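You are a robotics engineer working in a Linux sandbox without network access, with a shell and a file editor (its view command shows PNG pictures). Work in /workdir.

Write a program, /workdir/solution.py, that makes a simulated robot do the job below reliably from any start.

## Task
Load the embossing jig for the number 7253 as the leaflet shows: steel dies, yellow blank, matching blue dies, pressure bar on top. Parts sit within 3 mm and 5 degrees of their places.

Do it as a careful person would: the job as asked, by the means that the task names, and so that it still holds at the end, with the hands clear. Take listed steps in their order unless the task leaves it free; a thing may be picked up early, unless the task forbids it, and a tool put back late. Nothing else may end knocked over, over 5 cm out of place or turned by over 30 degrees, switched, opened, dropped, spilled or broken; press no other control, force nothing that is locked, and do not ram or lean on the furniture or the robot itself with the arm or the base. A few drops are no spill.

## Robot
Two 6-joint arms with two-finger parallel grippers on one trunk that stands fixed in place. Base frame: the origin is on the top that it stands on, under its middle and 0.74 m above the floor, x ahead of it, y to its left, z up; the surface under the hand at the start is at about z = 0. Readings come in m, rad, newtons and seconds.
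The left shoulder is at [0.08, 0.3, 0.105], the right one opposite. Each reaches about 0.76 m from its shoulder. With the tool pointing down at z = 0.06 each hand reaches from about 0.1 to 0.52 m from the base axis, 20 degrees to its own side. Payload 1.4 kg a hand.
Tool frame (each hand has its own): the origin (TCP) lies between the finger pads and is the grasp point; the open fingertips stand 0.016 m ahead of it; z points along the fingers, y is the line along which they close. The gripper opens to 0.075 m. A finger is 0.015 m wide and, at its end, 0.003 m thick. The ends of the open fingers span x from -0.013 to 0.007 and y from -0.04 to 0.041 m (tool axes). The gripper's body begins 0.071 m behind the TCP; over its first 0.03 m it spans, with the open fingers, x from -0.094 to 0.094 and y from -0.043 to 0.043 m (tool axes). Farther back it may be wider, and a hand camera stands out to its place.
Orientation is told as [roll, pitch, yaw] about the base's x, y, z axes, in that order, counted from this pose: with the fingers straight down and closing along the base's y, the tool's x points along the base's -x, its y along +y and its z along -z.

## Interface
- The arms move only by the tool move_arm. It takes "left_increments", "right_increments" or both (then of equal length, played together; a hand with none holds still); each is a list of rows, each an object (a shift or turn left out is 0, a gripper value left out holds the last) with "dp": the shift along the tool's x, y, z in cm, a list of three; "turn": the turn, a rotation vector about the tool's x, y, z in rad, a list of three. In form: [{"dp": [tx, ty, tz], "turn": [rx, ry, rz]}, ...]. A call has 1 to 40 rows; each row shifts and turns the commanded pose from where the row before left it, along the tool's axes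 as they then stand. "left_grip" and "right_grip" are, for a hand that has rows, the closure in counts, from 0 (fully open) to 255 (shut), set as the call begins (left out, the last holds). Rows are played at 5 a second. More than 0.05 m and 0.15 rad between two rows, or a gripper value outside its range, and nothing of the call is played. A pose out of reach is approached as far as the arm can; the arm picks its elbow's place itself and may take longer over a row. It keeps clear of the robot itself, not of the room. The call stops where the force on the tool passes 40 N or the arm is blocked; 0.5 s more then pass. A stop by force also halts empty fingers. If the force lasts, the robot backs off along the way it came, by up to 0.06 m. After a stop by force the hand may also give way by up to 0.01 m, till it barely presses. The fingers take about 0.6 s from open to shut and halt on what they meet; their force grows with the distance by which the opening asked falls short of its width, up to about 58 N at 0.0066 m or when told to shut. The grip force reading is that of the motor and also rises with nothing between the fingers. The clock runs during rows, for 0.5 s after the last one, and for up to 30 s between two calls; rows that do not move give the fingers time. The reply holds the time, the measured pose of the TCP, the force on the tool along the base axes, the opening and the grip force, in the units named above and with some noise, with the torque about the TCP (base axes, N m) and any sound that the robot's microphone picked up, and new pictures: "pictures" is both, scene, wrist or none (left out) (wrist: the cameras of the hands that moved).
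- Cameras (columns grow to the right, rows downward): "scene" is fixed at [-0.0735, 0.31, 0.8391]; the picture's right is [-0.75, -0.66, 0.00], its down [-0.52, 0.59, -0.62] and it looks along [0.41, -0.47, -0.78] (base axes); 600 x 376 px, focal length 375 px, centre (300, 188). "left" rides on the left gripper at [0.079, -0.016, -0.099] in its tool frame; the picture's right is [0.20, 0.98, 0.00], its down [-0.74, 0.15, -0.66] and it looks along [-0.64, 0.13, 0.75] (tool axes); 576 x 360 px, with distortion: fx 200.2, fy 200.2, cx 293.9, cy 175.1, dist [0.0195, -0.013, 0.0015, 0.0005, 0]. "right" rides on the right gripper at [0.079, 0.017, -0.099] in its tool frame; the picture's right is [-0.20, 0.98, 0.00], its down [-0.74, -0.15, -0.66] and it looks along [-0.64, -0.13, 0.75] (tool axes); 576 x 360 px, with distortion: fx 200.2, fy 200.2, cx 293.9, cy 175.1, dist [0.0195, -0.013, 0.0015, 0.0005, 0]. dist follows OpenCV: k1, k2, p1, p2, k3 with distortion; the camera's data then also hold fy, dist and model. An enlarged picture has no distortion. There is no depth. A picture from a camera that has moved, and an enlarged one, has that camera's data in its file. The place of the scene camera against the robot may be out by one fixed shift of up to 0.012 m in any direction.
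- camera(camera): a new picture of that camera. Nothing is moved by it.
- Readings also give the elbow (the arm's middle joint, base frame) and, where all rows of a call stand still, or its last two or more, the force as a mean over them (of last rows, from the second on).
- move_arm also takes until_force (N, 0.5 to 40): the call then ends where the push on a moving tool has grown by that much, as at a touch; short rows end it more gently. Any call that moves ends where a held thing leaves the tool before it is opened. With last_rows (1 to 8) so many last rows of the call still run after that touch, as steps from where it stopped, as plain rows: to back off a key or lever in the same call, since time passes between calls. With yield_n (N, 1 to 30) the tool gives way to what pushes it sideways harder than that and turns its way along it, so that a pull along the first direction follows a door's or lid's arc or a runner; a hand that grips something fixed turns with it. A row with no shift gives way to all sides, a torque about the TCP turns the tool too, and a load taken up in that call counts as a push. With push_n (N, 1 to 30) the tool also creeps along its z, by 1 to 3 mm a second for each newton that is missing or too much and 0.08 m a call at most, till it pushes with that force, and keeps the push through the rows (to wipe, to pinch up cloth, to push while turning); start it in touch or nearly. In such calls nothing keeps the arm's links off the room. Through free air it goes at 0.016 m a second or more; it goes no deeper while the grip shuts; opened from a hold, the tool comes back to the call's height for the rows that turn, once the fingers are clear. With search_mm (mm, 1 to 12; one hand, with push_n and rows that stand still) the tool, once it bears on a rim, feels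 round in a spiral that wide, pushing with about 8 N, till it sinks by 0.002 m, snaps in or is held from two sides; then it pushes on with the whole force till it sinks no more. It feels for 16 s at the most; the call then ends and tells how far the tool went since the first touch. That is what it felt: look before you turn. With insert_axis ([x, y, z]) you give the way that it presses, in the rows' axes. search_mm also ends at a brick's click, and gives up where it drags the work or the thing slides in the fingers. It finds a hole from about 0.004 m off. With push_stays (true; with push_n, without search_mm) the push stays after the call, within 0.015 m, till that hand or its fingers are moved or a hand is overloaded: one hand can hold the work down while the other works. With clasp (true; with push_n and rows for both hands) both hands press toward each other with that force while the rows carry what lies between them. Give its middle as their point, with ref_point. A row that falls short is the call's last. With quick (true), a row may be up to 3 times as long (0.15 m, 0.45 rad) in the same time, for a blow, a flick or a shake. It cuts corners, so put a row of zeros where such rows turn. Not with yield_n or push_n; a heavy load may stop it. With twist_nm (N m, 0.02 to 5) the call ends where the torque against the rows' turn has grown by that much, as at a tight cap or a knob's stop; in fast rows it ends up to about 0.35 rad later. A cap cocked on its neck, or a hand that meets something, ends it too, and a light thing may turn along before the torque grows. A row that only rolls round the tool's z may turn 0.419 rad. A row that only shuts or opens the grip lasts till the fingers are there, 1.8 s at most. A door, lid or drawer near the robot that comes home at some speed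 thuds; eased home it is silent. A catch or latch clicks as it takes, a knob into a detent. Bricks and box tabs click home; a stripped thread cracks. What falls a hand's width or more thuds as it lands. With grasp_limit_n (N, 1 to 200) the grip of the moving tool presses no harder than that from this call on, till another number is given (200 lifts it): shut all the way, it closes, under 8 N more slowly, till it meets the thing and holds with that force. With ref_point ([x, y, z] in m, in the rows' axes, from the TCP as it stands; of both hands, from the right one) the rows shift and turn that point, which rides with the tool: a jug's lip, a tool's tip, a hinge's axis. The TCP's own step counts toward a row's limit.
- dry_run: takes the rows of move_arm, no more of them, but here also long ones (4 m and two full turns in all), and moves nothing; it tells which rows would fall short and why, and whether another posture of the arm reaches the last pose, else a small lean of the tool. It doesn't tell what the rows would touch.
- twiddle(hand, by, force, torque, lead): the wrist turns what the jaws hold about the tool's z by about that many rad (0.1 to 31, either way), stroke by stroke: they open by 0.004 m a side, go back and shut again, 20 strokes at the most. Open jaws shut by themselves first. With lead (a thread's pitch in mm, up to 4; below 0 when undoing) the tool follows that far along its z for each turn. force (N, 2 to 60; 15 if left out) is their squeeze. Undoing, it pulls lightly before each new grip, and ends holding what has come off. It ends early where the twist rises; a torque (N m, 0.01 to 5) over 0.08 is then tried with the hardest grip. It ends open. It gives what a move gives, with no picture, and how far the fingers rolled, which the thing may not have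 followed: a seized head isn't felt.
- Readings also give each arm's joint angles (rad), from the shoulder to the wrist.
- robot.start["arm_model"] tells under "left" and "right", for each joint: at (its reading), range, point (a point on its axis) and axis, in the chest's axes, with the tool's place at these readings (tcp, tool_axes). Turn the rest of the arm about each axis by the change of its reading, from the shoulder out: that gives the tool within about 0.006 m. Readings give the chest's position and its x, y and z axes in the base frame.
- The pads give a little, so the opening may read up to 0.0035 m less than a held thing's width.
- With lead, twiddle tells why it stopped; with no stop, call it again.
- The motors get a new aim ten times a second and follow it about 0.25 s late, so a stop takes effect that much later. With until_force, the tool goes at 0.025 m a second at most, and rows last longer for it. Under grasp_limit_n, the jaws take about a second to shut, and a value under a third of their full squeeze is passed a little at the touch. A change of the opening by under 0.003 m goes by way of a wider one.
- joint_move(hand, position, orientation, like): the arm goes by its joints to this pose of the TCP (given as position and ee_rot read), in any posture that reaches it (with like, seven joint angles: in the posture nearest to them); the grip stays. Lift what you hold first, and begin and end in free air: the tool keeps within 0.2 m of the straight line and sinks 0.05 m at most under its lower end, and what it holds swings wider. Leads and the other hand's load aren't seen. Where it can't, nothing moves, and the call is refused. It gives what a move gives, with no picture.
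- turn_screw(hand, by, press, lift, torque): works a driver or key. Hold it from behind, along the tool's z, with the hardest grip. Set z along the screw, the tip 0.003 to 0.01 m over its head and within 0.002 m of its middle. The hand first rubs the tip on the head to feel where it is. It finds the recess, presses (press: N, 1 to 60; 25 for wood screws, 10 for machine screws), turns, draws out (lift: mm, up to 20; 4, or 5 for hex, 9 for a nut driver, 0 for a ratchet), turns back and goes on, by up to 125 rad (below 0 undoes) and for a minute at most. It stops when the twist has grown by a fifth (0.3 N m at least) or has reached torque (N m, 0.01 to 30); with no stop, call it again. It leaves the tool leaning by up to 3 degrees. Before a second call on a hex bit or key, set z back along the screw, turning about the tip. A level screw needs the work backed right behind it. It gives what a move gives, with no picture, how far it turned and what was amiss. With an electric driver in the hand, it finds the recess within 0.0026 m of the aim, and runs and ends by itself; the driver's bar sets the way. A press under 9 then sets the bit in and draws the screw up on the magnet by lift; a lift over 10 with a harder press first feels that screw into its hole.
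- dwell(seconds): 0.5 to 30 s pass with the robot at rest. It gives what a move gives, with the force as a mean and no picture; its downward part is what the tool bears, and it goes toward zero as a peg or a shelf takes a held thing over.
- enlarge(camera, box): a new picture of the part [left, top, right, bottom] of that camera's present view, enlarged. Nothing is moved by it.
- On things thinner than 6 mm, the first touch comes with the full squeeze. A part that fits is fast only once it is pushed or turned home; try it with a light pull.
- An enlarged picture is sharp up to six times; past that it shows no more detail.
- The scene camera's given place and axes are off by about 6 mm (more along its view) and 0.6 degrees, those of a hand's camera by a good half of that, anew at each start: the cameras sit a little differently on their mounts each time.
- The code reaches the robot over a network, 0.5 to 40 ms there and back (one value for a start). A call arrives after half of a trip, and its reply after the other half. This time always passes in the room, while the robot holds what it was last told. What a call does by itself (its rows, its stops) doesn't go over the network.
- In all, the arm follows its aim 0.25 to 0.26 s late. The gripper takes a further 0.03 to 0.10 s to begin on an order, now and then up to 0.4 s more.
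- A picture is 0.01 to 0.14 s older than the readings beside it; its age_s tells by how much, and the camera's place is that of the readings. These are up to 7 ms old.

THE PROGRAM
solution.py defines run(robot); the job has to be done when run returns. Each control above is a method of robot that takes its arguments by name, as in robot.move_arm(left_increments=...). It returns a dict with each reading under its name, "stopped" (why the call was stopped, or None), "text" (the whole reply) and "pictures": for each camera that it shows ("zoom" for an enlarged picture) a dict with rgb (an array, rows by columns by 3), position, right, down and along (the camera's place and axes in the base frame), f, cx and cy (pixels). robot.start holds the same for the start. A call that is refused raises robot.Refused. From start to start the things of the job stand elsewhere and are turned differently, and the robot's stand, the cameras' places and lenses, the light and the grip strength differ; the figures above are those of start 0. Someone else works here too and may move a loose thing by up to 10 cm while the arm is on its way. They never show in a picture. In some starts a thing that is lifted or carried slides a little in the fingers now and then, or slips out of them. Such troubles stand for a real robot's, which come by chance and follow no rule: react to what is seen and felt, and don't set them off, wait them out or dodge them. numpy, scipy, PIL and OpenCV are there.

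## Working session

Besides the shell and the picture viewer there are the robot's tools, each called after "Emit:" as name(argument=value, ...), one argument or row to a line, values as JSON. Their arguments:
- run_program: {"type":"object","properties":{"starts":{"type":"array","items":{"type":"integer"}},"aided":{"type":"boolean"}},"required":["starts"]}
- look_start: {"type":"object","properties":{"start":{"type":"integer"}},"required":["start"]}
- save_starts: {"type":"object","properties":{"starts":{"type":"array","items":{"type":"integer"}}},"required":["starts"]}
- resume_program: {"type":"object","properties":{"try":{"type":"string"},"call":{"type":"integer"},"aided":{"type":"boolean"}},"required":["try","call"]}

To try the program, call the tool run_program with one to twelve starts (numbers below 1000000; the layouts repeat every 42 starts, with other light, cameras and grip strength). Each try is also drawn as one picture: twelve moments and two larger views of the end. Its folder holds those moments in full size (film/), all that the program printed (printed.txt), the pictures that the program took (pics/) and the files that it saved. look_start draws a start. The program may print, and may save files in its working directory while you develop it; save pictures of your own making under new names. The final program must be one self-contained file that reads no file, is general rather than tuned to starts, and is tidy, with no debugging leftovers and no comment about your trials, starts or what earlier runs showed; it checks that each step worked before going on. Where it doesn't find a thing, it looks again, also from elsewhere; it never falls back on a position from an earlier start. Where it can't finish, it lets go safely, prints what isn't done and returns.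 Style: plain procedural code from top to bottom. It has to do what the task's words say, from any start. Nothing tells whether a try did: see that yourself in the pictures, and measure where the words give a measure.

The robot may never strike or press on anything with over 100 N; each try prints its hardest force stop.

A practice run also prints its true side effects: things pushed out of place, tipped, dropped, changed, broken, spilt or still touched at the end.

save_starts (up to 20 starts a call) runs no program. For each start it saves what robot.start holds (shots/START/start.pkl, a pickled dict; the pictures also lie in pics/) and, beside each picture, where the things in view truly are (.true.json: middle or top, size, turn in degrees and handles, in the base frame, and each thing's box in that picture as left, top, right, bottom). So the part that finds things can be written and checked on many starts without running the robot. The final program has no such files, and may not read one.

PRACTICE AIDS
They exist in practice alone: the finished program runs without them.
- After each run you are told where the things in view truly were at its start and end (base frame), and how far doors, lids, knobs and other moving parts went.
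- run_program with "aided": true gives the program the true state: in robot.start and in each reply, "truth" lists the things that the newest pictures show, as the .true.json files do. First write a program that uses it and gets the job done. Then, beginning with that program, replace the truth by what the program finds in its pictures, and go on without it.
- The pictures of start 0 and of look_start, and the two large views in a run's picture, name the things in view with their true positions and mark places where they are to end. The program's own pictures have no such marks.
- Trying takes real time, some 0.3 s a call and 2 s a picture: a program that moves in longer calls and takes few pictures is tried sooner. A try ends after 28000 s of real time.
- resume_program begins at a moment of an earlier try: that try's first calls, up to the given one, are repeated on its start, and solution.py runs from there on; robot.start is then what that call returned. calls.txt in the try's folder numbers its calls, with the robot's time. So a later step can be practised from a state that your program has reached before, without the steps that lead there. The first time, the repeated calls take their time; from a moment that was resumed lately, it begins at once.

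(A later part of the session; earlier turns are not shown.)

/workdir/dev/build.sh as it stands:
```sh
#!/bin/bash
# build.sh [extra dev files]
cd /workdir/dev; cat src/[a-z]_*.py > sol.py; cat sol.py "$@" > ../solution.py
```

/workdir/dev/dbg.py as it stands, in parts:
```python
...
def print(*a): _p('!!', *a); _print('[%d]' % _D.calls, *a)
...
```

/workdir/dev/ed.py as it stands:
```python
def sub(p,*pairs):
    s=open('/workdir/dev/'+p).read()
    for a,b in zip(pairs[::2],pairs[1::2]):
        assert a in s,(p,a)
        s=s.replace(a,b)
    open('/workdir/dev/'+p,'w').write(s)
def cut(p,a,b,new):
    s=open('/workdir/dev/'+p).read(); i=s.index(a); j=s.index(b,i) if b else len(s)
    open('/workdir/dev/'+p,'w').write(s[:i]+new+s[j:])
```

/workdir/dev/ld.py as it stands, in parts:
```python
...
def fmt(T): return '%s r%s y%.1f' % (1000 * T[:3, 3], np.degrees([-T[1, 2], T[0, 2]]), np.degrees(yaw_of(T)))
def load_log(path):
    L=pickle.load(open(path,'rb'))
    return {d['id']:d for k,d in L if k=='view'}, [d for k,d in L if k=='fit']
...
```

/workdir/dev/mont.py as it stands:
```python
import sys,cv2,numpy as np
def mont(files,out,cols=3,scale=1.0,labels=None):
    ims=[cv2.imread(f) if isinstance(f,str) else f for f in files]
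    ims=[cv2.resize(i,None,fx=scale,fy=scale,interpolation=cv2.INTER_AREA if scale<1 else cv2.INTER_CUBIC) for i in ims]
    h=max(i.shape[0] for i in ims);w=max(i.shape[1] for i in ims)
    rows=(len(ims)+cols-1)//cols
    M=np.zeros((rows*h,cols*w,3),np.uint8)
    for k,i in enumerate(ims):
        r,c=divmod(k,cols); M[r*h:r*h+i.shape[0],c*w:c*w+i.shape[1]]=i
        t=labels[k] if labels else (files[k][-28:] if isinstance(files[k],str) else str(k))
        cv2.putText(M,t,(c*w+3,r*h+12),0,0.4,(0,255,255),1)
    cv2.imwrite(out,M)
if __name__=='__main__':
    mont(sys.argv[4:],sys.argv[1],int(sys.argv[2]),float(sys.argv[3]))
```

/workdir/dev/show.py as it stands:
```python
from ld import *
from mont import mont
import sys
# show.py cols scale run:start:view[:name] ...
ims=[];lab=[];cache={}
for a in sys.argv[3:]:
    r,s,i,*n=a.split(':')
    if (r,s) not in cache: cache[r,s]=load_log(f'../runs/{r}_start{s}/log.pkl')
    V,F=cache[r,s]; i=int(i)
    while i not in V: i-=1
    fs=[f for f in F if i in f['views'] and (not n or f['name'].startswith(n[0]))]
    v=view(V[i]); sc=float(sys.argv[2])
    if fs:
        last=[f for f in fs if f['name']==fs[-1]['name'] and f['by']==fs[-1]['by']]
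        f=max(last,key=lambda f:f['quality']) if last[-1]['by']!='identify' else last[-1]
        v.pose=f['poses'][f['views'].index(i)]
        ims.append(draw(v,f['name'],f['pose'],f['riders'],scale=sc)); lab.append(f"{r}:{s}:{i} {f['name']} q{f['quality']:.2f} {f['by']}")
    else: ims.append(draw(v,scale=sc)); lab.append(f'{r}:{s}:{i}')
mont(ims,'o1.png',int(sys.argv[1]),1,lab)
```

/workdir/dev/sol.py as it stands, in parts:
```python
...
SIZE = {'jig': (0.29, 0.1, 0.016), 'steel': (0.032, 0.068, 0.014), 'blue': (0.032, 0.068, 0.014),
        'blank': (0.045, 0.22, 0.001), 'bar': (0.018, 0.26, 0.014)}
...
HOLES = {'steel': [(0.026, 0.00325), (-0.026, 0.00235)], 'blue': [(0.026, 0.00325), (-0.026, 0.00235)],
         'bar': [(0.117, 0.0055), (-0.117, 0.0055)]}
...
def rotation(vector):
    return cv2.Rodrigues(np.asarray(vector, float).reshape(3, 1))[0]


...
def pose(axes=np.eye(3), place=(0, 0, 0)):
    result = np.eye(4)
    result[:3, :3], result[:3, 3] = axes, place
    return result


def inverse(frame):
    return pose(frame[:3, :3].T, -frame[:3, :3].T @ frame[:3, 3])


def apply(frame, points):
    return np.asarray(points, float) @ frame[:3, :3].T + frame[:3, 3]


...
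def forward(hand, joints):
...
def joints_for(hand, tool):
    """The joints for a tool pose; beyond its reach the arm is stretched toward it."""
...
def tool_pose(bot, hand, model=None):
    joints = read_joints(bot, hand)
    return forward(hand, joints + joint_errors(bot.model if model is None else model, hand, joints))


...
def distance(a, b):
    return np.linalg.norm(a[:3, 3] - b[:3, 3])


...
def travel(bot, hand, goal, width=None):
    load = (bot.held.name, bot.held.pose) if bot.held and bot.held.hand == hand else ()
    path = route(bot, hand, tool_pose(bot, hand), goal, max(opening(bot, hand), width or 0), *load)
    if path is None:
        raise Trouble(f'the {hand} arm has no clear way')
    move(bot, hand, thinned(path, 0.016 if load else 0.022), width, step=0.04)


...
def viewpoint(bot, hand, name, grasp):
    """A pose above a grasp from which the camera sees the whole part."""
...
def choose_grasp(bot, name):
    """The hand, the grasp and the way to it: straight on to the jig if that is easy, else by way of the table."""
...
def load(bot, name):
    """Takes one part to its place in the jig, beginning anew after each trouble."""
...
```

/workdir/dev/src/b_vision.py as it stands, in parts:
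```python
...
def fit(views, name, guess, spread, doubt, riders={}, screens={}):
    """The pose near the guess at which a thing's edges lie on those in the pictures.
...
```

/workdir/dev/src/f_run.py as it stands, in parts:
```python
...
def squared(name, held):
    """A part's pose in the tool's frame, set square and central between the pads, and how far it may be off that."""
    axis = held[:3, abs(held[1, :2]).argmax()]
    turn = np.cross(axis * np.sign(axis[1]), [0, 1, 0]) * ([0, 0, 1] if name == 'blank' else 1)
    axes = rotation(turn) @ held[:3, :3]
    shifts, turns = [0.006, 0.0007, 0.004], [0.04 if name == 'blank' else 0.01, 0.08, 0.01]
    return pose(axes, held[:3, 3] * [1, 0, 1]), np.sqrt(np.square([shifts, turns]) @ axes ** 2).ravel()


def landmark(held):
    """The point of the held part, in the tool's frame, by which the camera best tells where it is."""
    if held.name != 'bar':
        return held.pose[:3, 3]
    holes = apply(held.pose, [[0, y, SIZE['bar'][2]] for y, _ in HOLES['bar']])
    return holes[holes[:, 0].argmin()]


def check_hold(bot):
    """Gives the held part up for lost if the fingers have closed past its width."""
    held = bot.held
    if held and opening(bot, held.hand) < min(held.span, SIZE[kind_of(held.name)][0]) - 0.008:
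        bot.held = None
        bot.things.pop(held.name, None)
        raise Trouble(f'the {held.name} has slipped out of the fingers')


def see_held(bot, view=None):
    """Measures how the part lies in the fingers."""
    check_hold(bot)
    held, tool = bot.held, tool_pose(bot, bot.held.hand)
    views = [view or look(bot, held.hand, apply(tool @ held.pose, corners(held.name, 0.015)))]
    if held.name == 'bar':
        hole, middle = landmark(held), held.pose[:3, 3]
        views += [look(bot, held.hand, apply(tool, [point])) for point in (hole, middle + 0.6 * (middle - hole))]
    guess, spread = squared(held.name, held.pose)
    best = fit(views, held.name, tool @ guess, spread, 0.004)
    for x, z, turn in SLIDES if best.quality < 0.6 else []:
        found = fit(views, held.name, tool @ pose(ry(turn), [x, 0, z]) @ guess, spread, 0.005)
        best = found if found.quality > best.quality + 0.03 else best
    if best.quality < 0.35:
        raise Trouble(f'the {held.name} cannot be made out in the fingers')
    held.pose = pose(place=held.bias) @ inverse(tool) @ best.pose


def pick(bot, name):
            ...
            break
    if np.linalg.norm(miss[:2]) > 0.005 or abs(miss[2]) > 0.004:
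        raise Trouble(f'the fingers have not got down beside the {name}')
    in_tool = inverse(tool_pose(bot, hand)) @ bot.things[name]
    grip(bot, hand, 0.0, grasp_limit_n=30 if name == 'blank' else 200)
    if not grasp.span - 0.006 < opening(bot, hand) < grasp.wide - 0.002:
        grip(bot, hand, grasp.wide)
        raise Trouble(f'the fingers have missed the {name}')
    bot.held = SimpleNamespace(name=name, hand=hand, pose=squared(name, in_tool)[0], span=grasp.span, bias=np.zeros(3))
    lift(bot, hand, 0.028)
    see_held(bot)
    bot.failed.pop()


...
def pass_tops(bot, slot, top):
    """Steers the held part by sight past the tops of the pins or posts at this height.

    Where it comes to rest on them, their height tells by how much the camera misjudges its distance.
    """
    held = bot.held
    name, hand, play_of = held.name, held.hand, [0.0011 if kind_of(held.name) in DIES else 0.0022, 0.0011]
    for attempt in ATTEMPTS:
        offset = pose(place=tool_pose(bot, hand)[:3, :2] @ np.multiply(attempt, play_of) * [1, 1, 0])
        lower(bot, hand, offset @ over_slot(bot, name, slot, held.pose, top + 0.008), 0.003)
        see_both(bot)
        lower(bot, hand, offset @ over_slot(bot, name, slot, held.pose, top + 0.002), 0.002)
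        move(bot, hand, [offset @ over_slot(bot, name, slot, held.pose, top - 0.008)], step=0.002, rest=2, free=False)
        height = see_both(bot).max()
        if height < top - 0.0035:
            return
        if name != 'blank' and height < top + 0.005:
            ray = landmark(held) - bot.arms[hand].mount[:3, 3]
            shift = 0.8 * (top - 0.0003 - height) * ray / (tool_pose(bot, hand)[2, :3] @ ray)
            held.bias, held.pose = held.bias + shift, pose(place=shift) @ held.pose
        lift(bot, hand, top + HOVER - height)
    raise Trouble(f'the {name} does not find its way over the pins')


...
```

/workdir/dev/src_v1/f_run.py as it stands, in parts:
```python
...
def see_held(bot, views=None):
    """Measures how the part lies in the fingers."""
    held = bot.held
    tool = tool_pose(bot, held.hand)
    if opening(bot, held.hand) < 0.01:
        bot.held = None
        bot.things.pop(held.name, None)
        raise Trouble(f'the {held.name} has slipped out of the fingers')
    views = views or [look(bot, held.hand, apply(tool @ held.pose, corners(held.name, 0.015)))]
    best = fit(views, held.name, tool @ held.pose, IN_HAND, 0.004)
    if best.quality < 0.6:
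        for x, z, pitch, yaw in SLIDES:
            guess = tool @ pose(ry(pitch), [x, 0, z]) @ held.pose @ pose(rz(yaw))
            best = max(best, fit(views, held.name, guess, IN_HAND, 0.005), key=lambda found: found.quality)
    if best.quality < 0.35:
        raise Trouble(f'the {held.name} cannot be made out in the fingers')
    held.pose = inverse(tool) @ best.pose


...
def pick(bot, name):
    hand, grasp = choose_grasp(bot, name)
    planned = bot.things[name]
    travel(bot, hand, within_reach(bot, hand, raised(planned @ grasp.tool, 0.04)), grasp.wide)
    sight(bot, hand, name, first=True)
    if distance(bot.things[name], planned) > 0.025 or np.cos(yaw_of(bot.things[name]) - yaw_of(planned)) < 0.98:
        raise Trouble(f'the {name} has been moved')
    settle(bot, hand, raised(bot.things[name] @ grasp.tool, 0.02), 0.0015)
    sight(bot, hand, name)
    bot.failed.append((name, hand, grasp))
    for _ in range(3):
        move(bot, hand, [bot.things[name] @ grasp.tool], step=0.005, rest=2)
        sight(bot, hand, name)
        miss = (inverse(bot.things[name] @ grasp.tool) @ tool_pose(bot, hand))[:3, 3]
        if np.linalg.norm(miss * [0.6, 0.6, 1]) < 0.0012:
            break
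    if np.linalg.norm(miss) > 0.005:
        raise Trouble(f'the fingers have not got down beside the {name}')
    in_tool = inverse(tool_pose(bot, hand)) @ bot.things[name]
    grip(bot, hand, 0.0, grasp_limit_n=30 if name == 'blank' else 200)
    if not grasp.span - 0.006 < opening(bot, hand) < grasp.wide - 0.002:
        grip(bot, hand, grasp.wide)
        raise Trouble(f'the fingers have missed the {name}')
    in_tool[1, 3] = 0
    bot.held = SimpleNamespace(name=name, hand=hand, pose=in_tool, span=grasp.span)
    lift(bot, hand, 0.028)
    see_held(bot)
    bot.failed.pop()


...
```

```bash
cd /workdir/dev; python3 - <<'E'
from ed import *
sub('src/f_run.py',
"""    guess, spread = squared(held.name, held.pose)
    best = fit(views, held.name, tool @ guess, spread, 0.004)
""","""    guess, spread = squared(held.name, held.pose)
    best = fit(views, held.name, tool @ guess, spread, 0.006 if held.name == 'bar' else 0.004)
""",
"    held.pose = pose(place=held.bias) @ inverse(tool) @ best.pose\n","    held.pose = inverse(tool) @ best.pose\n",
", span=grasp.span, bias=np.zeros(3))",", span=grasp.span)",
"""    shifts, turns = [0.006, 0.0007, 0.004], [0.04 if name == 'blank' else 0.01, 0.08, 0.01]
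""","""    shifts = [0.04, 0.002, 0.012] if name == 'bar' else [0.006, 0.0007, 0.004]
    turns = [0.04 if name == 'blank' else 0.01, 0.08, 0.01]
""",
"""        hole, middle = landmark(held), held.pose[:3, 3]
""","""        holes, middle = apply(held.pose, [[0, y, SIZE['bar'][2]] for y, _ in HOLES['bar']]), held.pose[:3, 3]
        hole = holes[holes[:, 0].argmin()]
""",
'''    """Steers the held part by sight past the tops of the pins or posts at this height.

    Where it comes to rest on them, their height tells by how much the camera misjudges its distance.
    """''','''    """Steers the held part by sight past the tops of the pins or posts at this height."""''',
"""        if name != 'blank' and height < top + 0.005:
            ray = landmark(held) - bot.arms[hand].mount[:3, 3]
            shift = 0.8 * (top - 0.0003 - height) * ray / (tool_pose(bot, hand)[2, :3] @ ray)
            held.bias, held.pose = held.bias + shift, pose(place=shift) @ held.pose
""","")
cut('src/f_run.py','def landmark','def check_hold','')
E
cd ..; grep -H -B3 -A12 "left the tool" runs/01[0-6]_start*/dbg.txt | grep -v '^--' | cut -c6-230 | grep -v "thing steel\|thing blue" | head -120
```

```text
016_start0/dbg.txt-[144  256]  sight [256.8 234.4   0.4] r[-0.  0.] y-21.6 TRUE[260 234 z0 y-21 t0] tool [ 0.8 -1.5 36.9] q0.79
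016_start0/dbg.txt-[149  259]  sight [256.7 234.3   0.6] r[-0.  0.] y-21.6 TRUE[260 234 z0 y-21 t0] tool [ 0.6 -3.4 19.3] q0.82
016_start0/dbg.txt-[152  264]  held [-0.2  0.2 19.7] [ 15.7   0.2 179. ] w31.3
016_start0/dbg.txt:[153  266] MOVE stopped in row 10 (left hand): the held thing left the tool; the commanded pose is now the measured one ['stopped in row 10 (left hand): the held thing left the tool; the commanded pose is n
016_start0/dbg.txt:[153  266] !! steel 2: the left arm was stopped: stopped in row 10 (left hand): the held thing left the tool; the commanded pose is now the measured one.
016_start0/dbg.txt-[154  267] !! steel 2: the steel 2 has slipped out of the fingers.
016_start0/dbg.txt-[164  282] GRASP steel 2 left cost 0.4 span 32 z-axis [  0.   17.4 -98.5] at [258.1 235.9   0. ] r[-0.  0.] y-25.9
016_start0/dbg.txt-[166  286]  sight [261.9 226.8   0.1] r[-0.  0.] y-26.6 TRUE[265 227 z0 y-26 t0] tool [-5.2 -0.4 59.4] q0.90
016_start0/dbg.txt-[172  290]  sight [261.5 226.6   0.4] r[-0.  0.] y-26.4 TRUE[265 227 z0 y-26 t0] tool [ 0.2 -3.3 37.3] q0.82
016_start0/dbg.txt-[177  293]  sight [261.7 227.2   0.2] r[-0.  0.] y-26.2 TRUE[265 227 z0 y-26 t0] tool [ 0.3 -3.5 19.4] q0.68
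016_start0/dbg.txt-[180  298]  held [-0.3  0.2 19.2] [ 16.    0.2 179.2] w31.6
016_start0/dbg.txt-[183  307]  both z [61.6 60.7] rel [-3.7  2.4 45.1] r[1.  0.5] y0.5 q 0.92 0.79 Fz -2 in [-0.9  0.4 20.1] TRUE[272 -87 z66 y-139 t1]
016_start0/dbg.txt-[187  311]  both z [52.5 52.7] rel [ 0.6 -0.6 36.6] r[-0.2  0.2] y0.2 q 0.91 0.80 Fz -2 in [-0.5  0.3 19.8] TRUE[267 -88 z57 y-139 t1]
016_start0/dbg.txt-[192  318]  both z [44.9 44.5] rel [ 1.4 -1.3 28.7] r[ 0.4 -0. ] y-0.2 q 0.89 0.80 Fz 1 in [-0.4  0.2 19.6] TRUE[266 -88 z50 y-140 t0]
016_start0/dbg.txt-[197  325]  both z [52.5 52.9] rel [ 1.9 -1.6 36.7] r[-0.4 -0.2] y-0.4 q 0.92 0.79 Fz -1 in [-0.7  0.3 20. ] TRUE[265 -88 z58 y-140 t1]
016_start0/dbg.txt-[202  335]  both z [44.7 44.5] rel [ 1.4 -1.7 28.6] r[ 0.2 -0. ] y-0.1 q 0.88 0.79 Fz 2 in [-0.7  0.3 19.9] TRUE[266 -87 z50 y-140 t1]
016_start0/dbg.txt-[208  344]  both z [53.7 54.1] rel [ 0.5 -3.  37.9] r[-0.4 -0.1] y-0.1 q 0.91 0.81 Fz -1 in [-0.6  0.3 19.8] TRUE[266 -86 z59 y-140 t1]
016_start0/dbg.txt-[299  463]  sight [290.2  88.9   0.1] r[0. 0.] y-133.1 TRUE[291 92 z0 y-133 t0] tool [-0.2 -4.1 40.3] q0.85
016_start0/dbg.txt-[304  467]  sight [290.3  88.5   0.1] r[0. 0.] y-133.1 TRUE[291 92 z0 y-133 t0] tool [-0.3 -2.3 21.2] q0.84
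016_start0/dbg.txt-[307  471]  held [-2.3 -0.3 19.8] [  -1.4   -0.1 -179.9] w31.6
016_start0/dbg.txt:[308  474] MOVE stopped in row 13 (right hand): the held thing left the tool; the commanded pose is now the measured one ['stopped in row 13 (right hand): the held thing left the tool; the commanded pose is
016_start0/dbg.txt:[308  474] !! steel 3: the right arm was stopped: stopped in row 13 (right hand): the held thing left the tool; the commanded pose is now the measured one.
016_start0/dbg.txt-[308  474] !! steel 3: the steel 3 has slipped out of the fingers.
016_start0/dbg.txt-[330  502] GRASP steel 3 right cost 0.0 span 32 z-axis [   0.    0. -100.] at [270.9  22.9   0. ] r[0. 0.] y-137.9
016_start0/dbg.txt-[335  514] !! steel 3: the steel 3 does not lie where it was seen.
016_start0/dbg.txt-[356  547] GRASP steel 3 right cost 0.0 span 32 z-axis [   0.    0. -100.] at [270.7  22.6   0. ] r[0. 0.] y-137.9
016_start0/dbg.txt-[361  558] !! steel 3: the steel 3 does not lie where it was seen.
016_start0/dbg.txt-[382  591] GRASP steel 3 right cost 0.0 span 32 z-axis [   0.    0. -100.] at [270.6  22.5   0. ] r[0. 0.] y-137.9
016_start0/dbg.txt-[387  603] !! steel 3: the steel 3 does not lie where it was seen.
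016_start0/dbg.txt-[409  637] GRASP steel 3 right cost 0.0 span 32 z-axis [   0.    0. -100.] at [270.7  22.8   0. ] r[0. 0.] y-137.9
016_start0/dbg.txt-[414  649] !! steel 3: the steel 3 does not lie where it was seen.
016_start0/dbg.txt-[435  683] GRASP steel 3 right cost 0.0 span 32 z-axis [   0.    0. -100.] at [270.8  22.8   0. ] r[0. 0.] y-138.0
016_start0/dbg.txt-[440  696] !! steel 3: the steel 3 does not lie where it was seen.
016_start0/dbg.txt-[462  732] GRASP steel 3 right cost 0.0 span 32 z-axis [   0.    0. -100.] at [271.4  23.2   0. ] r[0. 0.] y-139.2
016_start5/dbg.txt-[585  851]  held [ 5.6  0.1 24.4] [ 13.4   0.4 179.4] w17.5
016_start5/dbg.txt-[590  859]  both z [74.1 69.1] rel [ 0.9  2.6 24.6] r[ 1.2 -0.9] y-0.3 q 0.91 0.90 Fz -4 in [ 5.7 -0.2 24.9] TRUE[344 -16 z70 y-90 t3]
016_start5/dbg.txt-[594  863]  both z [74.4 68.7] rel [ 0.9  2.7 24.6] r[ 1.4 -0.9] y-0.4 q 0.92 0.88 Fz -4 in [ 5.7 -0.2 25.1] TRUE[344 -16 z70 y-90 t3]
016_start5/dbg.txt:[596  868] MOVE stopped in row 7 (right hand): the held thing left the tool; the commanded pose is now the measured one ['stopped in row 7 (right hand): the held thing left the tool; the commanded pose is n
016_start5/dbg.txt:[596  868] !! bar: the right arm was stopped: stopped in row 7 (right hand): the held thing left the tool; the commanded pose is now the measured one.
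016_start5/dbg.txt-[596  868] !! bar: the bar has slipped out of the fingers.
016_start5/dbg.txt-[629  947] !! bar: no hand can take the bar where it lies.
016_start5/dbg.txt-[629  947] !! bar: no hand can take the bar where it lies.
016_start5/dbg.txt-[629  947] !! bar: no hand can take the bar where it lies.
016_start5/dbg.txt-[629  947] !! bar: no hand can take the bar where it lies.
016_start5/dbg.txt-[629  947] !! bar: no hand can take the bar where it lies.
016_start5/dbg.txt-[629  947] !! bar: no hand can take the bar where it lies.
016_start5/dbg.txt-[629  947] !! bar: no hand can take the bar where it lies.
016_start5/dbg.txt-[629  947] !! bar: no hand can take the bar where it lies.
016_start5/dbg.txt-[629  947] !! bar: no hand can take the bar where it lies.
016_start5/dbg.txt-[629  947] !! bar: no hand can take the bar where it lies.
016_start5/dbg.txt-[629  947] !! bar: no hand can take the bar where it lies.
```

```bash
cd /workdir/dev; ./build.sh; python3 - <<'E'
from ld import *
for s,lo,hi in ((0,308,337),(5,596,630)):
    V,F=load_log(f'../runs/016_start{s}/log.pkl')
    print([(i,V[i]['camera']) for i in V if lo<=i<=hi])
    for f in F:
        if lo<=f['views'][0]<=hi: print(f['views'],f['name'],f['by'],'%.2f'%f['quality'],fmt(f['pose']))
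    print([t for t in V[max(i for i in V if i<=hi)]['truth'] if t['tilt']>1 or 'bar' in t['name'] or 'jig' in t['name']])
E
python3 show.py 3 1.0 016:0:310 016:0:329 016:0:332 016:5:598 016:5:610 016:5:629
```

```text
[(309, 'scene'), (310, 'scene'), (311, 'scene'), (312, 'scene'), (313, 'scene'), (318, 'left'), (319, 'left'), (320, 'left'), (321, 'left'), (322, 'left'), (324, 'left'), (325, 'left'), (326, 'left'), (327, 'left'), (328, 'left'), (333, 'right'), (334, 'right'), (335, 'right'), (337, 'scene')]
[310] steel 7 identify 0.07 [602.4 431.8   0.5] r[ 0.1 -0.1] y-137.3
[310] steel 3 identify 0.11 [603.4 432.6   0.2] r[ 0.  -0.1] y42.8
[311] steel 5 identify 0.11 [692.1 278.1  -2.3] r[0.1 0.5] y-108.9
[311] steel 5 identify 0.12 [693.8 277.9  -4.5] r[0.3 1.1] y-109.5
[312] steel 5 identify 0.06 [726.9 292.1  -0.3] r[0.1 0.1] y14.2
[312] steel 5 identify 0.07 [727.4 292.1  -0.8] r[0.2 0.1] y14.3
[313] steel 3 identify 0.48 [266.6  13.4  13.2] r[-0.2 -0.1] y-129.0
[313] steel 3 identify 0.53 [264.2  15.4  19. ] r[-0.2 -0.1] y-129.2
[319] steel 7 identify 0.05 [573.2 454.7   0. ] r[-0. -0.] y-176.3
[319] steel 7 identify 0.04 [573.4 456.6   0. ] r[-0. -0.] y-175.0
[320] steel 5 identify 0.08 [417.1 777.6  -0. ] r[ 0. -0.] y-131.4
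[320] steel 7 identify 0.09 [417.1 777.7  -0.1] r[ 0.  -0.1] y-131.4
[321] steel 3 identify 0.34 [244.2  28.7  -0.2] r[-0.1  0. ] y-37.0
[321] steel 7 identify 0.34 [244.4  28.1  -0.7] r[-0.2 -0. ] y-36.7
[322] steel 5 identify 0.06 [581.5 703.6   0.5] r[ 0.  -0.1] y99.7
[322] steel 5 identify 0.07 [582.  702.9  -0. ] r[-0. -0.] y103.0
[325] steel 5 identify 0.05 [673.3 296.1  -0.2] r[ 0. -0.] y-110.9
[325] steel 7 identify 0.05 [673.2 296.1  -0.2] r[ 0. -0.] y-111.0
[326] steel 7 identify 0.08 [592.9 437.7  -0.3] r[ 0.1 -0. ] y-126.7
[326] steel 7 identify 0.06 [593.3 437.8  -0.6] r[-0.1  0. ] y-126.4
[327] steel 5 identify 0.05 [707.7 308.8  -0.1] r[0. 0.] y15.2
[327] steel 5 identify 0.03 [709.7 309.5  -0.3] r[-0.  0.] y16.7
[328] steel 3 identify 0.48 [271.3  28.2   6.7] r[-0.3 -0.3] y-138.1
[328] steel 3 identify 0.49 [271.8  30.4  10.1] r[-0.4 -0.8] y-137.9
[333] steel 3 identify 0.27 [269.   27.2  -0.3] r[-0.  0.] y-120.8
[333] steel 3 identify 0.28 [268.9  27.2  -0.3] r[-0.   0.1] y-120.8
[335] steel 3 identify 0.29 [269.9  25.1   3.6] r[ 0.1 -0.1] y-120.7
[335] steel 3 identify 0.30 [270.5  23.7   6.3] r[ 0.1 -0.1] y-120.8
[{'name': 'embossing jig', 'centre': [0.249, -0.104, 0.036], 'size': [0.29, 0.1, 0.071], 'yaw': -140.0, 'tilt': 0, 'foot_top_z': [0.0, 0.071]}, {'name': 'pressure bar', 'centre': [0.486, -0.231, 0.007], 'size': [0.26, 0.018, 0.014], 'yaw': 119.0, 'tilt': 0, 'foot_top_z': [0.0, 0.014]}, {'name': 'steel die', 'centre': [0.278, 0.019, 0.02], 'size': [0.032, 0.068, 0.016], 'yaw': -129.0, 'tilt': 21, 'foot_top_z': [0.0, 0.04]}]
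[(597, 'scene'), (601, 'left'), (603, 'left'), (605, 'left'), (606, 'left'), (608, 'left'), (611, 'right'), (613, 'right'), (615, 'right'), (616, 'right'), (618, 'right'), (619, 'scene'), (622, 'left'), (624, 'left'), (626, 'left'), (628, 'left'), (629, 'left')]
[606] bar scan 0.36 [356.9 -18.4  39.8] r[1.7 0.8] y177.0
[616] bar scan 0.00 [372.2  11.1   0. ] r[-0.  0.] y178.4
[629] bar scan 0.62 [372.3 -51.2   7.7] r[-0.9 -0.1] y177.8
[{'name': 'embossing jig', 'centre': [0.345, -0.03, 0.036], 'size': [0.29, 0.1, 0.071], 'yaw': -90.0, 'tilt': 0, 'foot_top_z': [0.0, 0.071]}, {'name': 'pressure bar', 'centre': [0.346, -0.011, 0.069], 'size': [0.26, 0.018, 0.014], 'yaw': -90.0, 'tilt': 5, 'foot_top_z': [0.05, 0.088]}]
```

View /workdir/dev/o1.png

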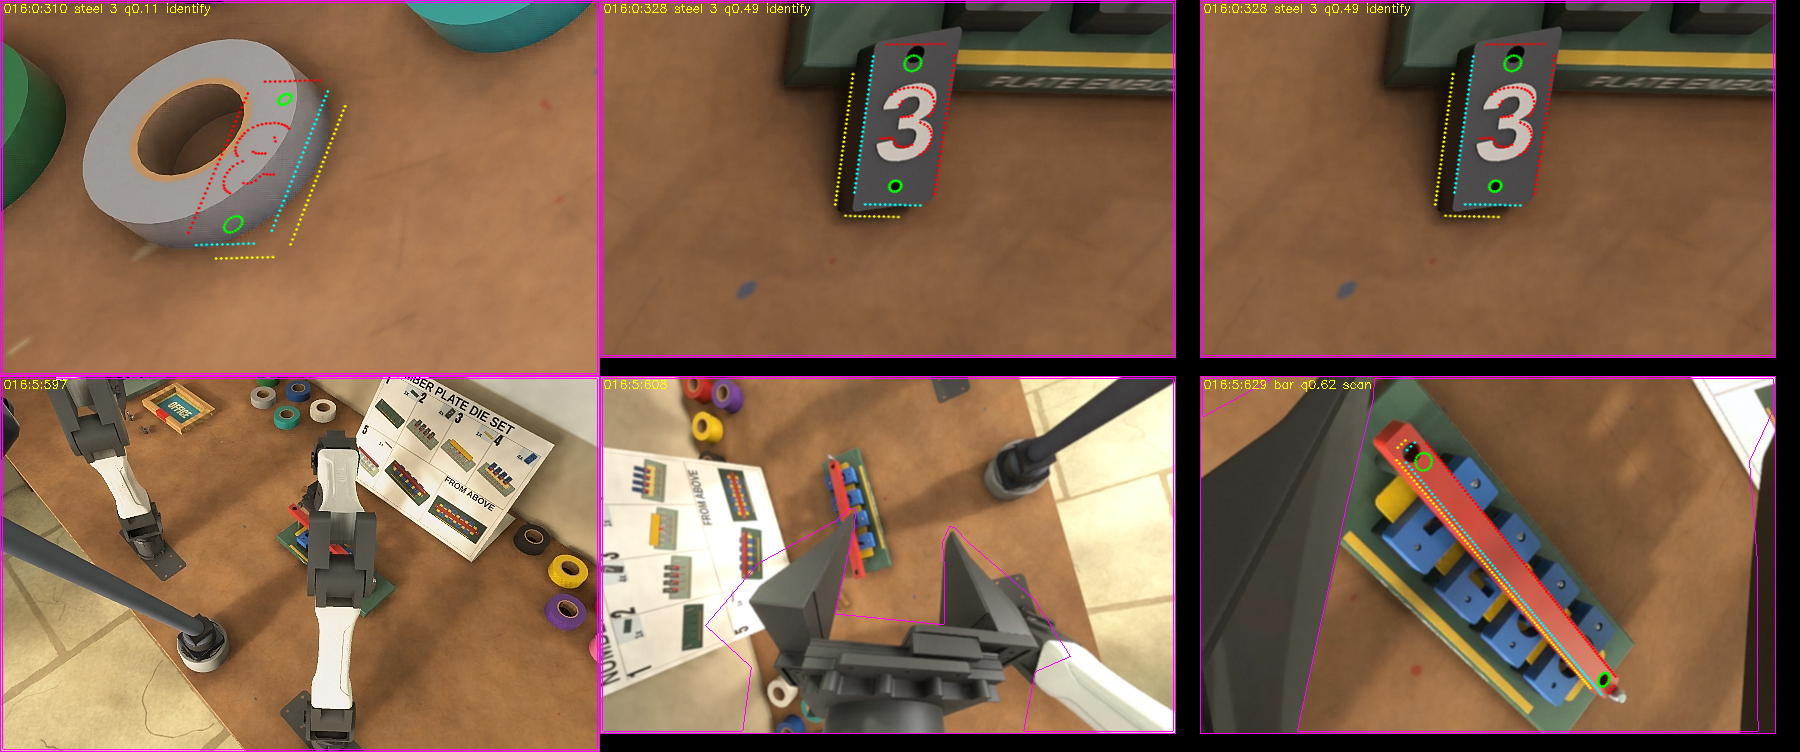

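```bash
cd /workdir; sed -n '/=== LOAD steel 2/,$p' runs/016_start10/dbg.txt | head -14 | cut -c1-330; echo; sed -n '/=== LOAD blank/,$p' runs/016_start17/dbg.txt | head -24 | cut -c1-300; cd dev; python3 - <<'E'
import pickle,numpy as np
np.set_printoptions(precision=1,suppress=True,linewidth=170)
import re
for s,tag,n in ((10,'steel 2',14),(17,'blank',40)):
    c=int(re.search(r'LOAD %s call (\d+)'%tag,open(f'../runs/016_start{s}/dbg.txt').read())[1])
    for k,d in pickle.load(open(f'../runs/016_start{s}/log.pkl','rb')):
        if k=='move' and c<d['id']<c+n: print(s,d['id'],d['by'],d['hand'],d['rows'],np.degrees(d['cmd']),np.degrees(d['q']),d['F'])
E
```

```text
[118  225] === LOAD steel 2 call 118
[119  226] GRASP steel 2 left cost 0.0 span 32 z-axis [   0.    0. -100.] at [513.1 249.3   0. ] r[-0.  0.] y-56.3
[120  228] !! steel 2: the left arm has not got to its goal.
[121  229] MOVE None ['left hand out of reach, approached as far as the arm can: row 3 (row 3: joint 4 at its end (1 is at the shoulder); short by 0.006 m and 0.0 rad)']
[121  229] !! steel 2: the left arm has not got to its goal.
[122  230] MOVE None ['left hand out of reach, approached as far as the arm can: row 3 (row 3: joint 4 at its end (1 is at the shoulder); short by 0.006 m and 0.0 rad)']
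[122  230] !! steel 2: the left arm has not got to its goal.
[123  231] MOVE None ['left hand out of reach, approached as far as the arm can: row 4 (row 4: joint 4 at its end (1 is at the shoulder); short by 0.006 m and 0.0 rad)']
[124  231] dry left hand would fall short: row 5 (row 5: joint 4 at its end (1 is at the shoulder); short by 0.015 m and 0.07 rad; another posture of the arm reaches the last pose)
[125  231] GRASP steel 2 left cost 0.4 span 32 z-axis [  0.   17.4 -98.5] at [513.1 249.3   0. ] r[-0.  0.] y-56.3
[126  233] !! steel 2: the left arm has not got to its goal.
[128  234] GRASP steel 2 left cost 0.0 span 32 z-axis [   0.    0. -100.] at [513.1 249.3   0. ] r[-0.  0.] y-56.3
[129  236] !! steel 2: the left arm has not got to its goal.
[130  237] MOVE None ['left hand out of reach, approached as far as the arm can: row 3 (row 3: joint 4 at its end (1 is at the shoulder); short by 0.008 m and 0.0 rad)']

[304  463] === LOAD blank call 304
[305  463] GRASP blank left cost 3.0 span 45 z-axis [-20.8   0.  -97.8] at [595.6 188.9  18. ] r[-0.  0.] y154.8
[307  467]  sight [597.5 191.7  19.2] r[-0.  0.] y155.0 TRUE[601 192 z18 y-115 t0] tool [16.  71.7 78.9] q1.00
[309  469]  sight [598.1 193.7  19.5] r[-0.  0.] y155.3 TRUE[601 192 z18 y-115 t0] tool [ 5.2 56.4 40.3] q0.99
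[311  470]  sight [597.  195.8  16.3] r[-0.  0.] y155.3 TRUE[601 192 z18 y-115 t0] tool [ 5.4 55.9 28. ] q1.00
[314  473]  sight [597.6 195.4  19.8] r[-0.  0.] y155.3 TRUE[601 192 z18 y-115 t0] tool [ 6.3 53.3  1.6] q1.00
[318  476]  sight [597.4 195.4  19.1] r[-0.  0.] y155.3 TRUE[601 192 z18 y-115 t0] tool [ 6.9 53.   1.6] q1.00
[321  478]  sight [597.3 194.8  19.5] r[-0.  0.] y155.2 TRUE[601 192 z18 y-115 t0] tool [ 5.9 52.7  1.4] q1.00
[321  478] !! blank: the fingers have not got down beside the blank.
[323  480] GRASP blank left cost 3.0 span 45 z-axis [-20.8   0.  -97.8] at [597.3 194.8  19.5] r[-0.  0.] y155.2
[325  485]  sight [599.6 197.5  19. ] r[-0.  0.] y155.6 TRUE[601 192 z18 y-115 t0] tool [ 29.5 -55.5  76.9] q1.00
[327  487]  sight [599.9 197.3  20.5] r[-0.  0.] y155.2 TRUE[601 192 z18 y-115 t0] tool [ 12.7 -50.7  34.7] q0.96
[330  490]  sight [600.  197.2  20.6] r[-0.  0.] y155.1 TRUE[601 192 z18 y-115 t0] tool [  8.8 -49.9   8.2] q0.95
[333  493]  sight [599.  197.6  20.1] r[-0.  0.] y155.2 TRUE[601 192 z18 y-115 t0] tool [  4.5 -51.    2.9] q0.95
[335  494]  sight [598.6 197.7  19.7] r[-0.  0.] y155.2 TRUE[601 192 z18 y-115 t0] tool [  5.3 -50.8   4.3] q0.95
[338  497]  sight [598.7 197.6  20.6] r[-0.  0.] y155.3 TRUE[601 192 z18 y-115 t0] tool [  6.  -51.5   0.8] q0.94
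[338  497] !! blank: the fingers have not got down beside the blank.
[340  500] GRASP blank left cost 3.2 span 45 z-axis [-20.5 -17.4 -96.3] at [598.7 197.6  20.6] r[-0.  0.] y155.3
[342  503]  sight [598.8 194.6  19.3] r[-0.  0.] y155.5 TRUE[601 192 z18 y-115 t0] tool [ 14.5 -55.9  80.5] q1.00
[344  506]  sight [597.6 194.   19.7] r[-0.  0.] y155.2 TRUE[601 192 z18 y-115 t0] tool [  6.1 -51.4  36. ] q1.00
[346  508]  sight [597.  193.7  20.3] r[-0.  0.] y155.3 TRUE[601 192 z18 y-115 t0] tool [  5.9 -49.4  19.5] q1.00
[348  510]  sight [596.9 194.   20.3] r[-0.  0.] y155.2 TRUE[601 192 z18 y-115 t0] tool [  4.6 -49.6   7.1] q1.00
[350  513] !! blank: the fingers have missed the blank.
[352  515] GRASP blank left cost 3.4 span 45 z-axis [-20.5 -17.4 -96.3] at [596.9 194.   20.3] r[-0.  0.] y155.2
10 120 travel left 18 [-6.6 57.3 32.9 84.4  0.3 38.1] [-7.1 56.2 34.6 75.2  0.1 37.8] [-6.2, 0.3, -2.6]
10 121 lift left 8 [-6.9 56.1 24.1 86.   0.2 37.7] [-7.  56.7 30.2 73.   0.3 38.1] [-3.4, 0.5, -4.2]
10 122 lift left 8 [-6.8 52.5 30.6 77.   0.3 37.8] [-6.9 56.7 28.8 73.1  0.2 38. ] [-0.2, 0.4, -2.1]
10 123 lift left 7 [-6.7 55.7 25.3 77.7  0.2 37.8] [-6.8 53.9 31.4 75.7  0.4 38. ] [2.1, -0.8, -1.7]
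10 126 travel left 9 [-8.9 43.8 56.4 67.3  6.7 39.7] [-8.5 40.9 61.8 78.8  6.4 40. ] [2.9, 0.2, 0.5]
10 127 lift left 9 [-8.5 36.7 59.6 85.2  6.5 40. ] [-8.6 37.1 59.4 82.3  6.6 40. ] [1.6, 0.0, 0.1]
10 129 travel left 10 [-6.3 57.3 33.  85.6  0.1 37.5] [-6.6 56.2 33.5 74.7  0.7 37.6] [-5.8, 1.1, -3.9]
10 130 lift left 8 [-6.4 54.3 25.9 83.5  0.5 37.3] [-6.6 56.7 31.8 73.3  0.6 37.6] [-4.3, 0.4, -3.4]
10 131 lift left 8 [-6.4 54.2 26.3 80.6  0.4 37.3] [-6.5 56.3 31.2 73.4  0.4 37.6] [-3.7, -0.3, -4.2]
17 306 travel left 19 [-12.8  57.7  25.7  83.8  -5.2  78.1] [-12.8  54.   32.   80.4  -4.6  77.6] [-3.9, 2.1, -1.0]
17 308 travel left 8 [-10.5  62.5  25.5  80.5  -6.1  76.3] [-10.9  60.6  28.5  78.9  -5.6  76.6] [-3.2, -0.2, -0.5]
17 310 lower left 2 [-10.2  61.6  28.6  78.4  -6.1  76.1] [-10.6  60.5  32.2  76.5  -5.7  76.4] [3.4, -1.3, -0.6]
17 312 lower left 2 [-9.9 58.9 37.2 72.4 -5.9 75.8] [-10.3  59.   38.9  71.6  -5.7  76.3] [4.0, -0.8, -0.3]
17 313 lower left 2 [-10.   57.5  42.2  67.7  -5.8  75.7] [-10.4  57.1  43.8  67.2  -5.6  76.1] [3.3, -1.2, 1.1]
17 315 pick left 4 [-9.9 59.1 37.6 70.8 -5.8 75.8] [-10.3  57.5  39.7  69.4  -5.7  76.2] [-3.3, 0.6, -0.3]
17 316 lower left 2 [-10.   59.3  38.2  70.8  -5.7  75.8] [-10.3  57.6  40.4  69.1  -5.7  76.2] [-1.6, 0.5, -0.9]
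17 317 lower left 2 [-10.   59.4  39.9  69.8  -5.7  75.7] [-10.3  57.9  42.5  68.3  -5.6  76.1] [0.8, 0.0, 0.5]
17 319 pick left 4 [-10.   59.1  38.   71.1  -5.7  75.9] [-10.3  57.8  40.8  69.7  -5.6  76.2] [-1.0, 0.8, 0.2]
17 320 lower left 2 [-10.1  58.3  41.3  68.5  -5.9  75.9] [-10.4  57.8  42.7  67.9  -5.6  76.1] [3.4, 0.5, 3.4]
17 322 lift left 11 [-9.9 58.6 27.3 83.1 -5.9 75.6] [-10.3  57.5  31.5  81.   -5.6  76. ] [-1.2, 0.0, -0.6]
17 324 travel left 38 [  -6.5   57.5   25.8   84.8   -6.7 -107.6] [  -7.    55.5   29.5   82.9   -6.4 -107. ] [-0.3, 0.0, 0.1]
17 326 travel left 9 [  -8.1   62.6   25.4   80.5   -6.  -105.8] [  -8.1   61.2   27.9   79.5   -6.2 -105.8] [0.8, -0.4, 0.4]
17 328 lower left 2 [  -8.3   66.8   20.    81.9   -5.9 -106.2] [  -8.3   63.7   25.    79.2   -6.2 -105.8] [-4.4, 0.5, -0.1]
17 329 lower left 2 [  -8.3   64.    26.3   78.3   -5.8 -106.3] [  -8.4   64.2   28.1   77.8   -6.1 -105.9] [3.4, 0.2, 0.1]
17 331 pick left 4 [  -8.3   61.8   30.9   74.5   -5.7 -106.4] [  -8.4   61.7   33.1   73.7   -6.1 -105.9] [2.0, -0.6, -0.1]
17 332 lower left 2 [  -8.3   61.1   34.1   72.    -5.7 -106.4] [  -8.4   60.6   36.7   70.9   -6.1 -106. ] [4.3, -0.1, 0.8]
17 334 pick left 4 [  -8.2   62.1   31.9   73.9   -5.7 -106.2] [  -8.3   60.6   36.5   71.4   -6.1 -106. ] [-0.6, 0.6, -1.2]
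17 336 pick left 4 [  -8.2   61.7   32.6   73.8   -5.6 -106. ] [  -8.4   60.5   35.6   72.3   -5.8 -105.9] [-1.3, 0.1, -0.2]
17 337 lower left 2 [  -8.1   60.6   36.4   71.1   -6.1 -105.9] [  -8.3   59.9   38.4   70.    -5.9 -105.8] [5.1, -0.6, 0.7]
17 339 lift left 11 [  -8.3   58.4   27.6   83.4   -6.  -105.8] [  -8.4   57.4   31.5   81.4   -5.9 -105.8] [3.5, -0.2, 0.5]
17 341 travel left 9 [ -10.9   58.    27.    80.2    4.4 -103.4] [ -10.9   56.2   29.8   78.8    3.9 -103.5] [-1.4, 0.4, -0.6]
17 343 travel left 9 [ -12.    58.8   35.    72.5    5.  -102. ] [ -11.9   57.8   36.9   71.6    4.6 -102.3] [1.7, -0.1, 0.8]
```

```bash
cd /workdir; ls runs/016_start10 runs/016_start10/film | head -40; sed -n 116,131p runs/016_start10/calls.txt | cut -c1-200; grep -n "MOVE\|!!\|calib\|mount" runs/016_start10/dbg.txt | head -8 | cut -c1-250; cd dev; python3 - <<'E'
import pickle,numpy as np
np.set_printoptions(precision=1,suppress=True,linewidth=170)
from sol import *
for k,d in pickle.load(open(f'../runs/016_start10/log.pkl','rb')):
    if k=='move' and 100<d['id']<130: print(d['id'],d['by'],d['hand'],d['rows'],np.degrees(d['cmd']),np.degrees(d['q']-d['cmd']),1000*forward(d['hand'],d['cmd'])[:3,3],1000*forward(d['hand'],d['q'])[:3,3],d['F'])
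E
```

```text
runs/016_start10:
calls.txt
dbg.txt
film
film.png
floor.png
log.pkl
pics
printed.txt
solution.py
state_end.pkl
state_steel2.pkl
state_steel7.pkl

runs/016_start10/film:
00_0s.png
01_16s.png
02_37s.png
03_51s.png
04_65s.png
05_81s.png
06_102s.png
07_114s.png
08_133s.png
09_150s.png
10_181s.png
11_198s.png
116 165.6 s move_arm
117 165.6 s enlarge
118 165.6 s enlarge
119 166.0 s dry_run
120 170.1 s move_arm
121 171.3 s move_arm
122 172.4 s move_arm
123 173.7 s move_arm
124 173.9 s dry_run
125 173.9 s dry_run
126 176.2 s move_arm
127 178.6 s move_arm
128 178.8 s dry_run
129 181.3 s move_arm
130 182.4 s move_arm
131 183.3 s move_arm
1:[  7   13] mount left [  76.9  -12.1 -102.5]
2:[ 15   30] mount right [  78.1   18.3 -103. ]
3:[ 32   70] calib left [ 1.7  0.7  1.   4.  -0.6 -0.7 -0.1  0. ] [284.5 245.1   6.8] r[ 0.1 -0.2] y75.2
4:[ 46  111] calib right [ 1.2  0.4  0.3 -2.9  1.5  0.6  0.2  0. ] [286.  253.    4.5] r[-0.1 -0.3] y76.0
31:[120  228] !! steel 2: the left arm has not got to its goal.
32:[121  229] MOVE None ['left hand out of reach, approached as far as the arm can: row 3 (row 3: joint 4 at its end (1 is at the shoulder); short by 0.006 m and 0.0 rad)']
33:[121  229] !! steel 2: the left arm has not got to its goal.
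34:[122  230] MOVE None ['left hand out of reach, approached as far as the arm can: row 3 (row 3: joint 4 at its end (1 is at the shoulder); short by 0.006 m and 0.0 rad)']
103 lower left 2 [-31.3   0.4 113.5  59.4  -0.9  14.4] [ 0.2  0.9 -0.1 -0.3  0.5  0.1] [271.4 155.3  81.1] [273.8 156.7  77.7] [1.6, -1.2, -1.5]
104 lower left 2 [-31.4   1.4 113.8  59.2  -1.   14.9] [ 0.3 -0.   0.1 -0.3  0.3 -0.3] [270.4 154.9  76. ] [272.7 156.6  75.7] [-0.1, 0.2, -2.3]
105 pass_tops left 7 [-31.5   2.  115.4  56.9  -0.6  15. ] [ 0.3 -0.3 -0.2 -0.1  0.1 -0.2] [271.2 154.9  65.9] [273.4 155.6  67.9] [0.3, 0.6, -1.8]
108 sink left 5 [-31.4   2.4 116.5  55.5  -0.8  15.1] [ 0.2 -0.2 -0.2 -0.2  0.3 -0.3] [271.  154.8  59.9] [273.7 155.4  61.2] [0.0, 0.6, -0.6]
109 sink left 5 [-31.4   2.9 117.6  54.   -0.9  15.1] [ 0.1 -0.2 -0.  -0.4  0.4 -0.3] [271.3 154.8  53.3] [273.7 155.2  54.2] [0.9, -0.1, -0.9]
110 sink left 5 [-31.3   3.4 118.7  52.3  -1.   15.1] [-0.1 -0.  -0.2 -0.2  0.5 -0.1] [271.4 154.7  46.2] [273.6 154.9  46.9] [0.6, 0.0, -0.8]
111 sink left 4 [-31.3   3.7 119.3  51.4  -1.   14.9] [ 0.   0.  -0.4 -0.   0.5  0. ] [271.6 154.8  42.4] [274.1 155.   43.6] [1.0, 0.0, 1.0]
114 let_go left 2 [-31.4   3.7 119.   51.6  -0.9  15. ] [ 0.1 -0.  -0.1 -0.2  0.4 -0. ] [272.2 154.2  43.3] [274.1 155.   43.6] [0.7, 0.1, -0.2]
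115 let_go left 5 [-31.4   3.7 119.   51.6  -0.9  15. ] [ 0.1 -0.  -0.1  0.   0.6 -0. ] [272.2 154.2  43.3] [273.9 155.9  43.6] [-0.8, 0.9, 0.5]
116 lift left 8 [-31.4   0.7 112.   60.4  -0.6  15. ] [ 0.3  0.2  0.8 -0.3  0.3 -0.2] [274.1 153.8  86.2] [273.  157.   81.8] [-0.3, 1.3, -1.2]
120 travel left 18 [-6.6 57.3 32.9 84.4  0.3 38.1] [-0.4 -1.   1.8 -9.2 -0.3 -0.2] [529.3 219.   64.5] [562.3 210.8  66.4] [-6.2, 0.3, -2.6]
121 lift left 8 [-6.9 56.1 24.1 86.   0.2 37.7] [ -0.1   0.6   6.1 -13.    0.1   0.3] [547.1 214.6 111.4] [584.8 209.4  85.4] [-3.4, 0.5, -4.2]
122 lift left 8 [-6.8 52.5 30.6 77.   0.3 37.8] [-0.1  4.2 -1.8 -3.9 -0.1  0.2] [567.7 213.4 116.8] [588.5 209.4  92.3] [-0.2, 0.4, -2.1]
123 lift left 7 [-6.7 55.7 25.3 77.7  0.2 37.8] [-0.  -1.8  6.1 -2.   0.1  0.2] [578.7 212.1 114.4] [571.5 213.2 101.5] [2.1, -0.8, -1.7]
126 travel left 9 [-8.9 43.8 56.4 67.3  6.7 39.7] [ 0.4 -2.8  5.4 11.5 -0.3  0.4] [527.1 218.5  67.3] [459.1 230.6  67.4] [2.9, 0.2, 0.5]
127 lift left 9 [-8.5 36.7 59.6 85.2  6.5 40. ] [-0.1  0.4 -0.1 -2.9  0.  -0.1] [442.3 233.7 108.2] [454.8 231.4 104.4] [1.6, 0.0, 0.1]
129 travel left 10 [-6.3 57.3 33.  85.6  0.1 37.5] [ -0.3  -1.1   0.4 -10.9   0.6   0. ] [524.  222.4  64. ] [568.9 216.2  72. ] [-5.8, 1.1, -3.9]
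```

```bash
cd /workdir/dev; cat > w3.py <<'E'
import pickle,numpy as np
np.set_printoptions(precision=1,suppress=True,linewidth=170)
import sol
from sol import *
d,c=pickle.load(open('../runs/016_start10/state_steel2.pkl','rb')); bot=SimpleNamespace(**d)
class R:
    def dry_run(s,**k): return {'text':''}
    def move_arm(s,**k):
        T=c0.copy()
        for r in k['left_increments']:
            if r: T=T@pose(rotation(r['turn']),np.array(r['dp'])/100)
            print(np.degrees(joints_for('left',T)),1000*T[:3,3],np.round(np.linalg.norm(r.get('dp',0)),2),np.round(np.linalg.norm(r.get('turn',0)),3))
        raise SystemExit
bot.robot=R(); c0=bot.arms['left'].command.copy()
h,g=choose_grasp(bot,'steel 2'); print(np.degrees(bot.model[:8]),np.degrees(bot.arms['left'].trim))
travel(bot,h,viewpoint(bot,h,'steel 2',g),g.wide)
E
python3 w3.py; ls ../runs/016_start10/pics | tail -3; python3 -c "
import cv2
a=cv2.imread('../runs/016_start10/film/10_181s.png'); b=cv2.imread('../runs/016_start10/film/11_198s.png'); print(a.shape)
cv2.imwrite('o1.png',cv2.hconcat([a,b]))"
```

```text
[ 3.2  0.7  1.   4.1 -0.4 -0.8 -0.5 -0.1] [-0.3 -0.  -0.4  0.3 -0.2  0.2]
[-31.4  -0.3 106.9  66.4  -0.6  14.9] [272.9 154.7 113. ] 2.68 0.002
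[-31.4  -0.3 106.9  66.4  -0.6  14.9] [272.9 154.7 113. ] 0.0 0.0
[-30.    4.  103.7  65.9  -0.5  16.5] [291.2 150.5 107.8] 1.95 0.052
[-27.9   9.1  99.   65.5  -0.4  18.4] [317.  147.3 103.1] 2.64 0.071
[-25.7  14.1  93.9  66.   -0.2  20.4] [341.4 146.6  99. ] 2.48 0.072
[-23.6  18.9  87.1  68.   -0.1  22.3] [366.5 147.3 101.5] 2.52 0.071
[-21.5  23.7  80.3  70.1  -0.1  24.3] [391.1 149.9 102.2] 2.48 0.071
[-19.4  28.5  73.6  72.1  -0.   26.3] [415.  154.5 101.3] 2.43 0.071
[-17.3  33.3  66.8  74.2   0.   28.2] [437.9 161.   98.8] 2.39 0.071
[-15.1  38.1  60.   76.2   0.1  30.2] [459.6 169.3  94.7] 2.36 0.071
[-13.   42.9  53.2  78.3   0.2  32.2] [479.8 179.4  89.1] 2.33 0.071
[-10.9  47.7  46.4  80.3   0.2  34.1] [498.2 191.2  82.2] 2.3 0.071
[-8.8 52.5 39.6 82.4  0.3 36.1] [514.8 204.4  73.9] 2.27 0.071
[-7.4 55.7 35.1 83.7  0.3 37.4] [524.7 214.   67.8] 1.51 0.048
[-6.6 57.3 32.9 84.4  0.3 38.1] [529.3 219.   64.5] 0.75 0.024
[-6.6 57.3 32.9 84.4  0.3 38.1] [529.3 219.   64.5] 0.0 0.0
[-6.6 57.3 32.9 84.4  0.3 38.1] [529.3 219.   64.5] 0.0 0.0
[-6.6 57.3 32.9 84.4  0.3 38.1] [529.3 219.   64.5] 0.0 0.0
138_zoom.png
139_zoom.json
139_zoom.png
(400, 640, 3)
```

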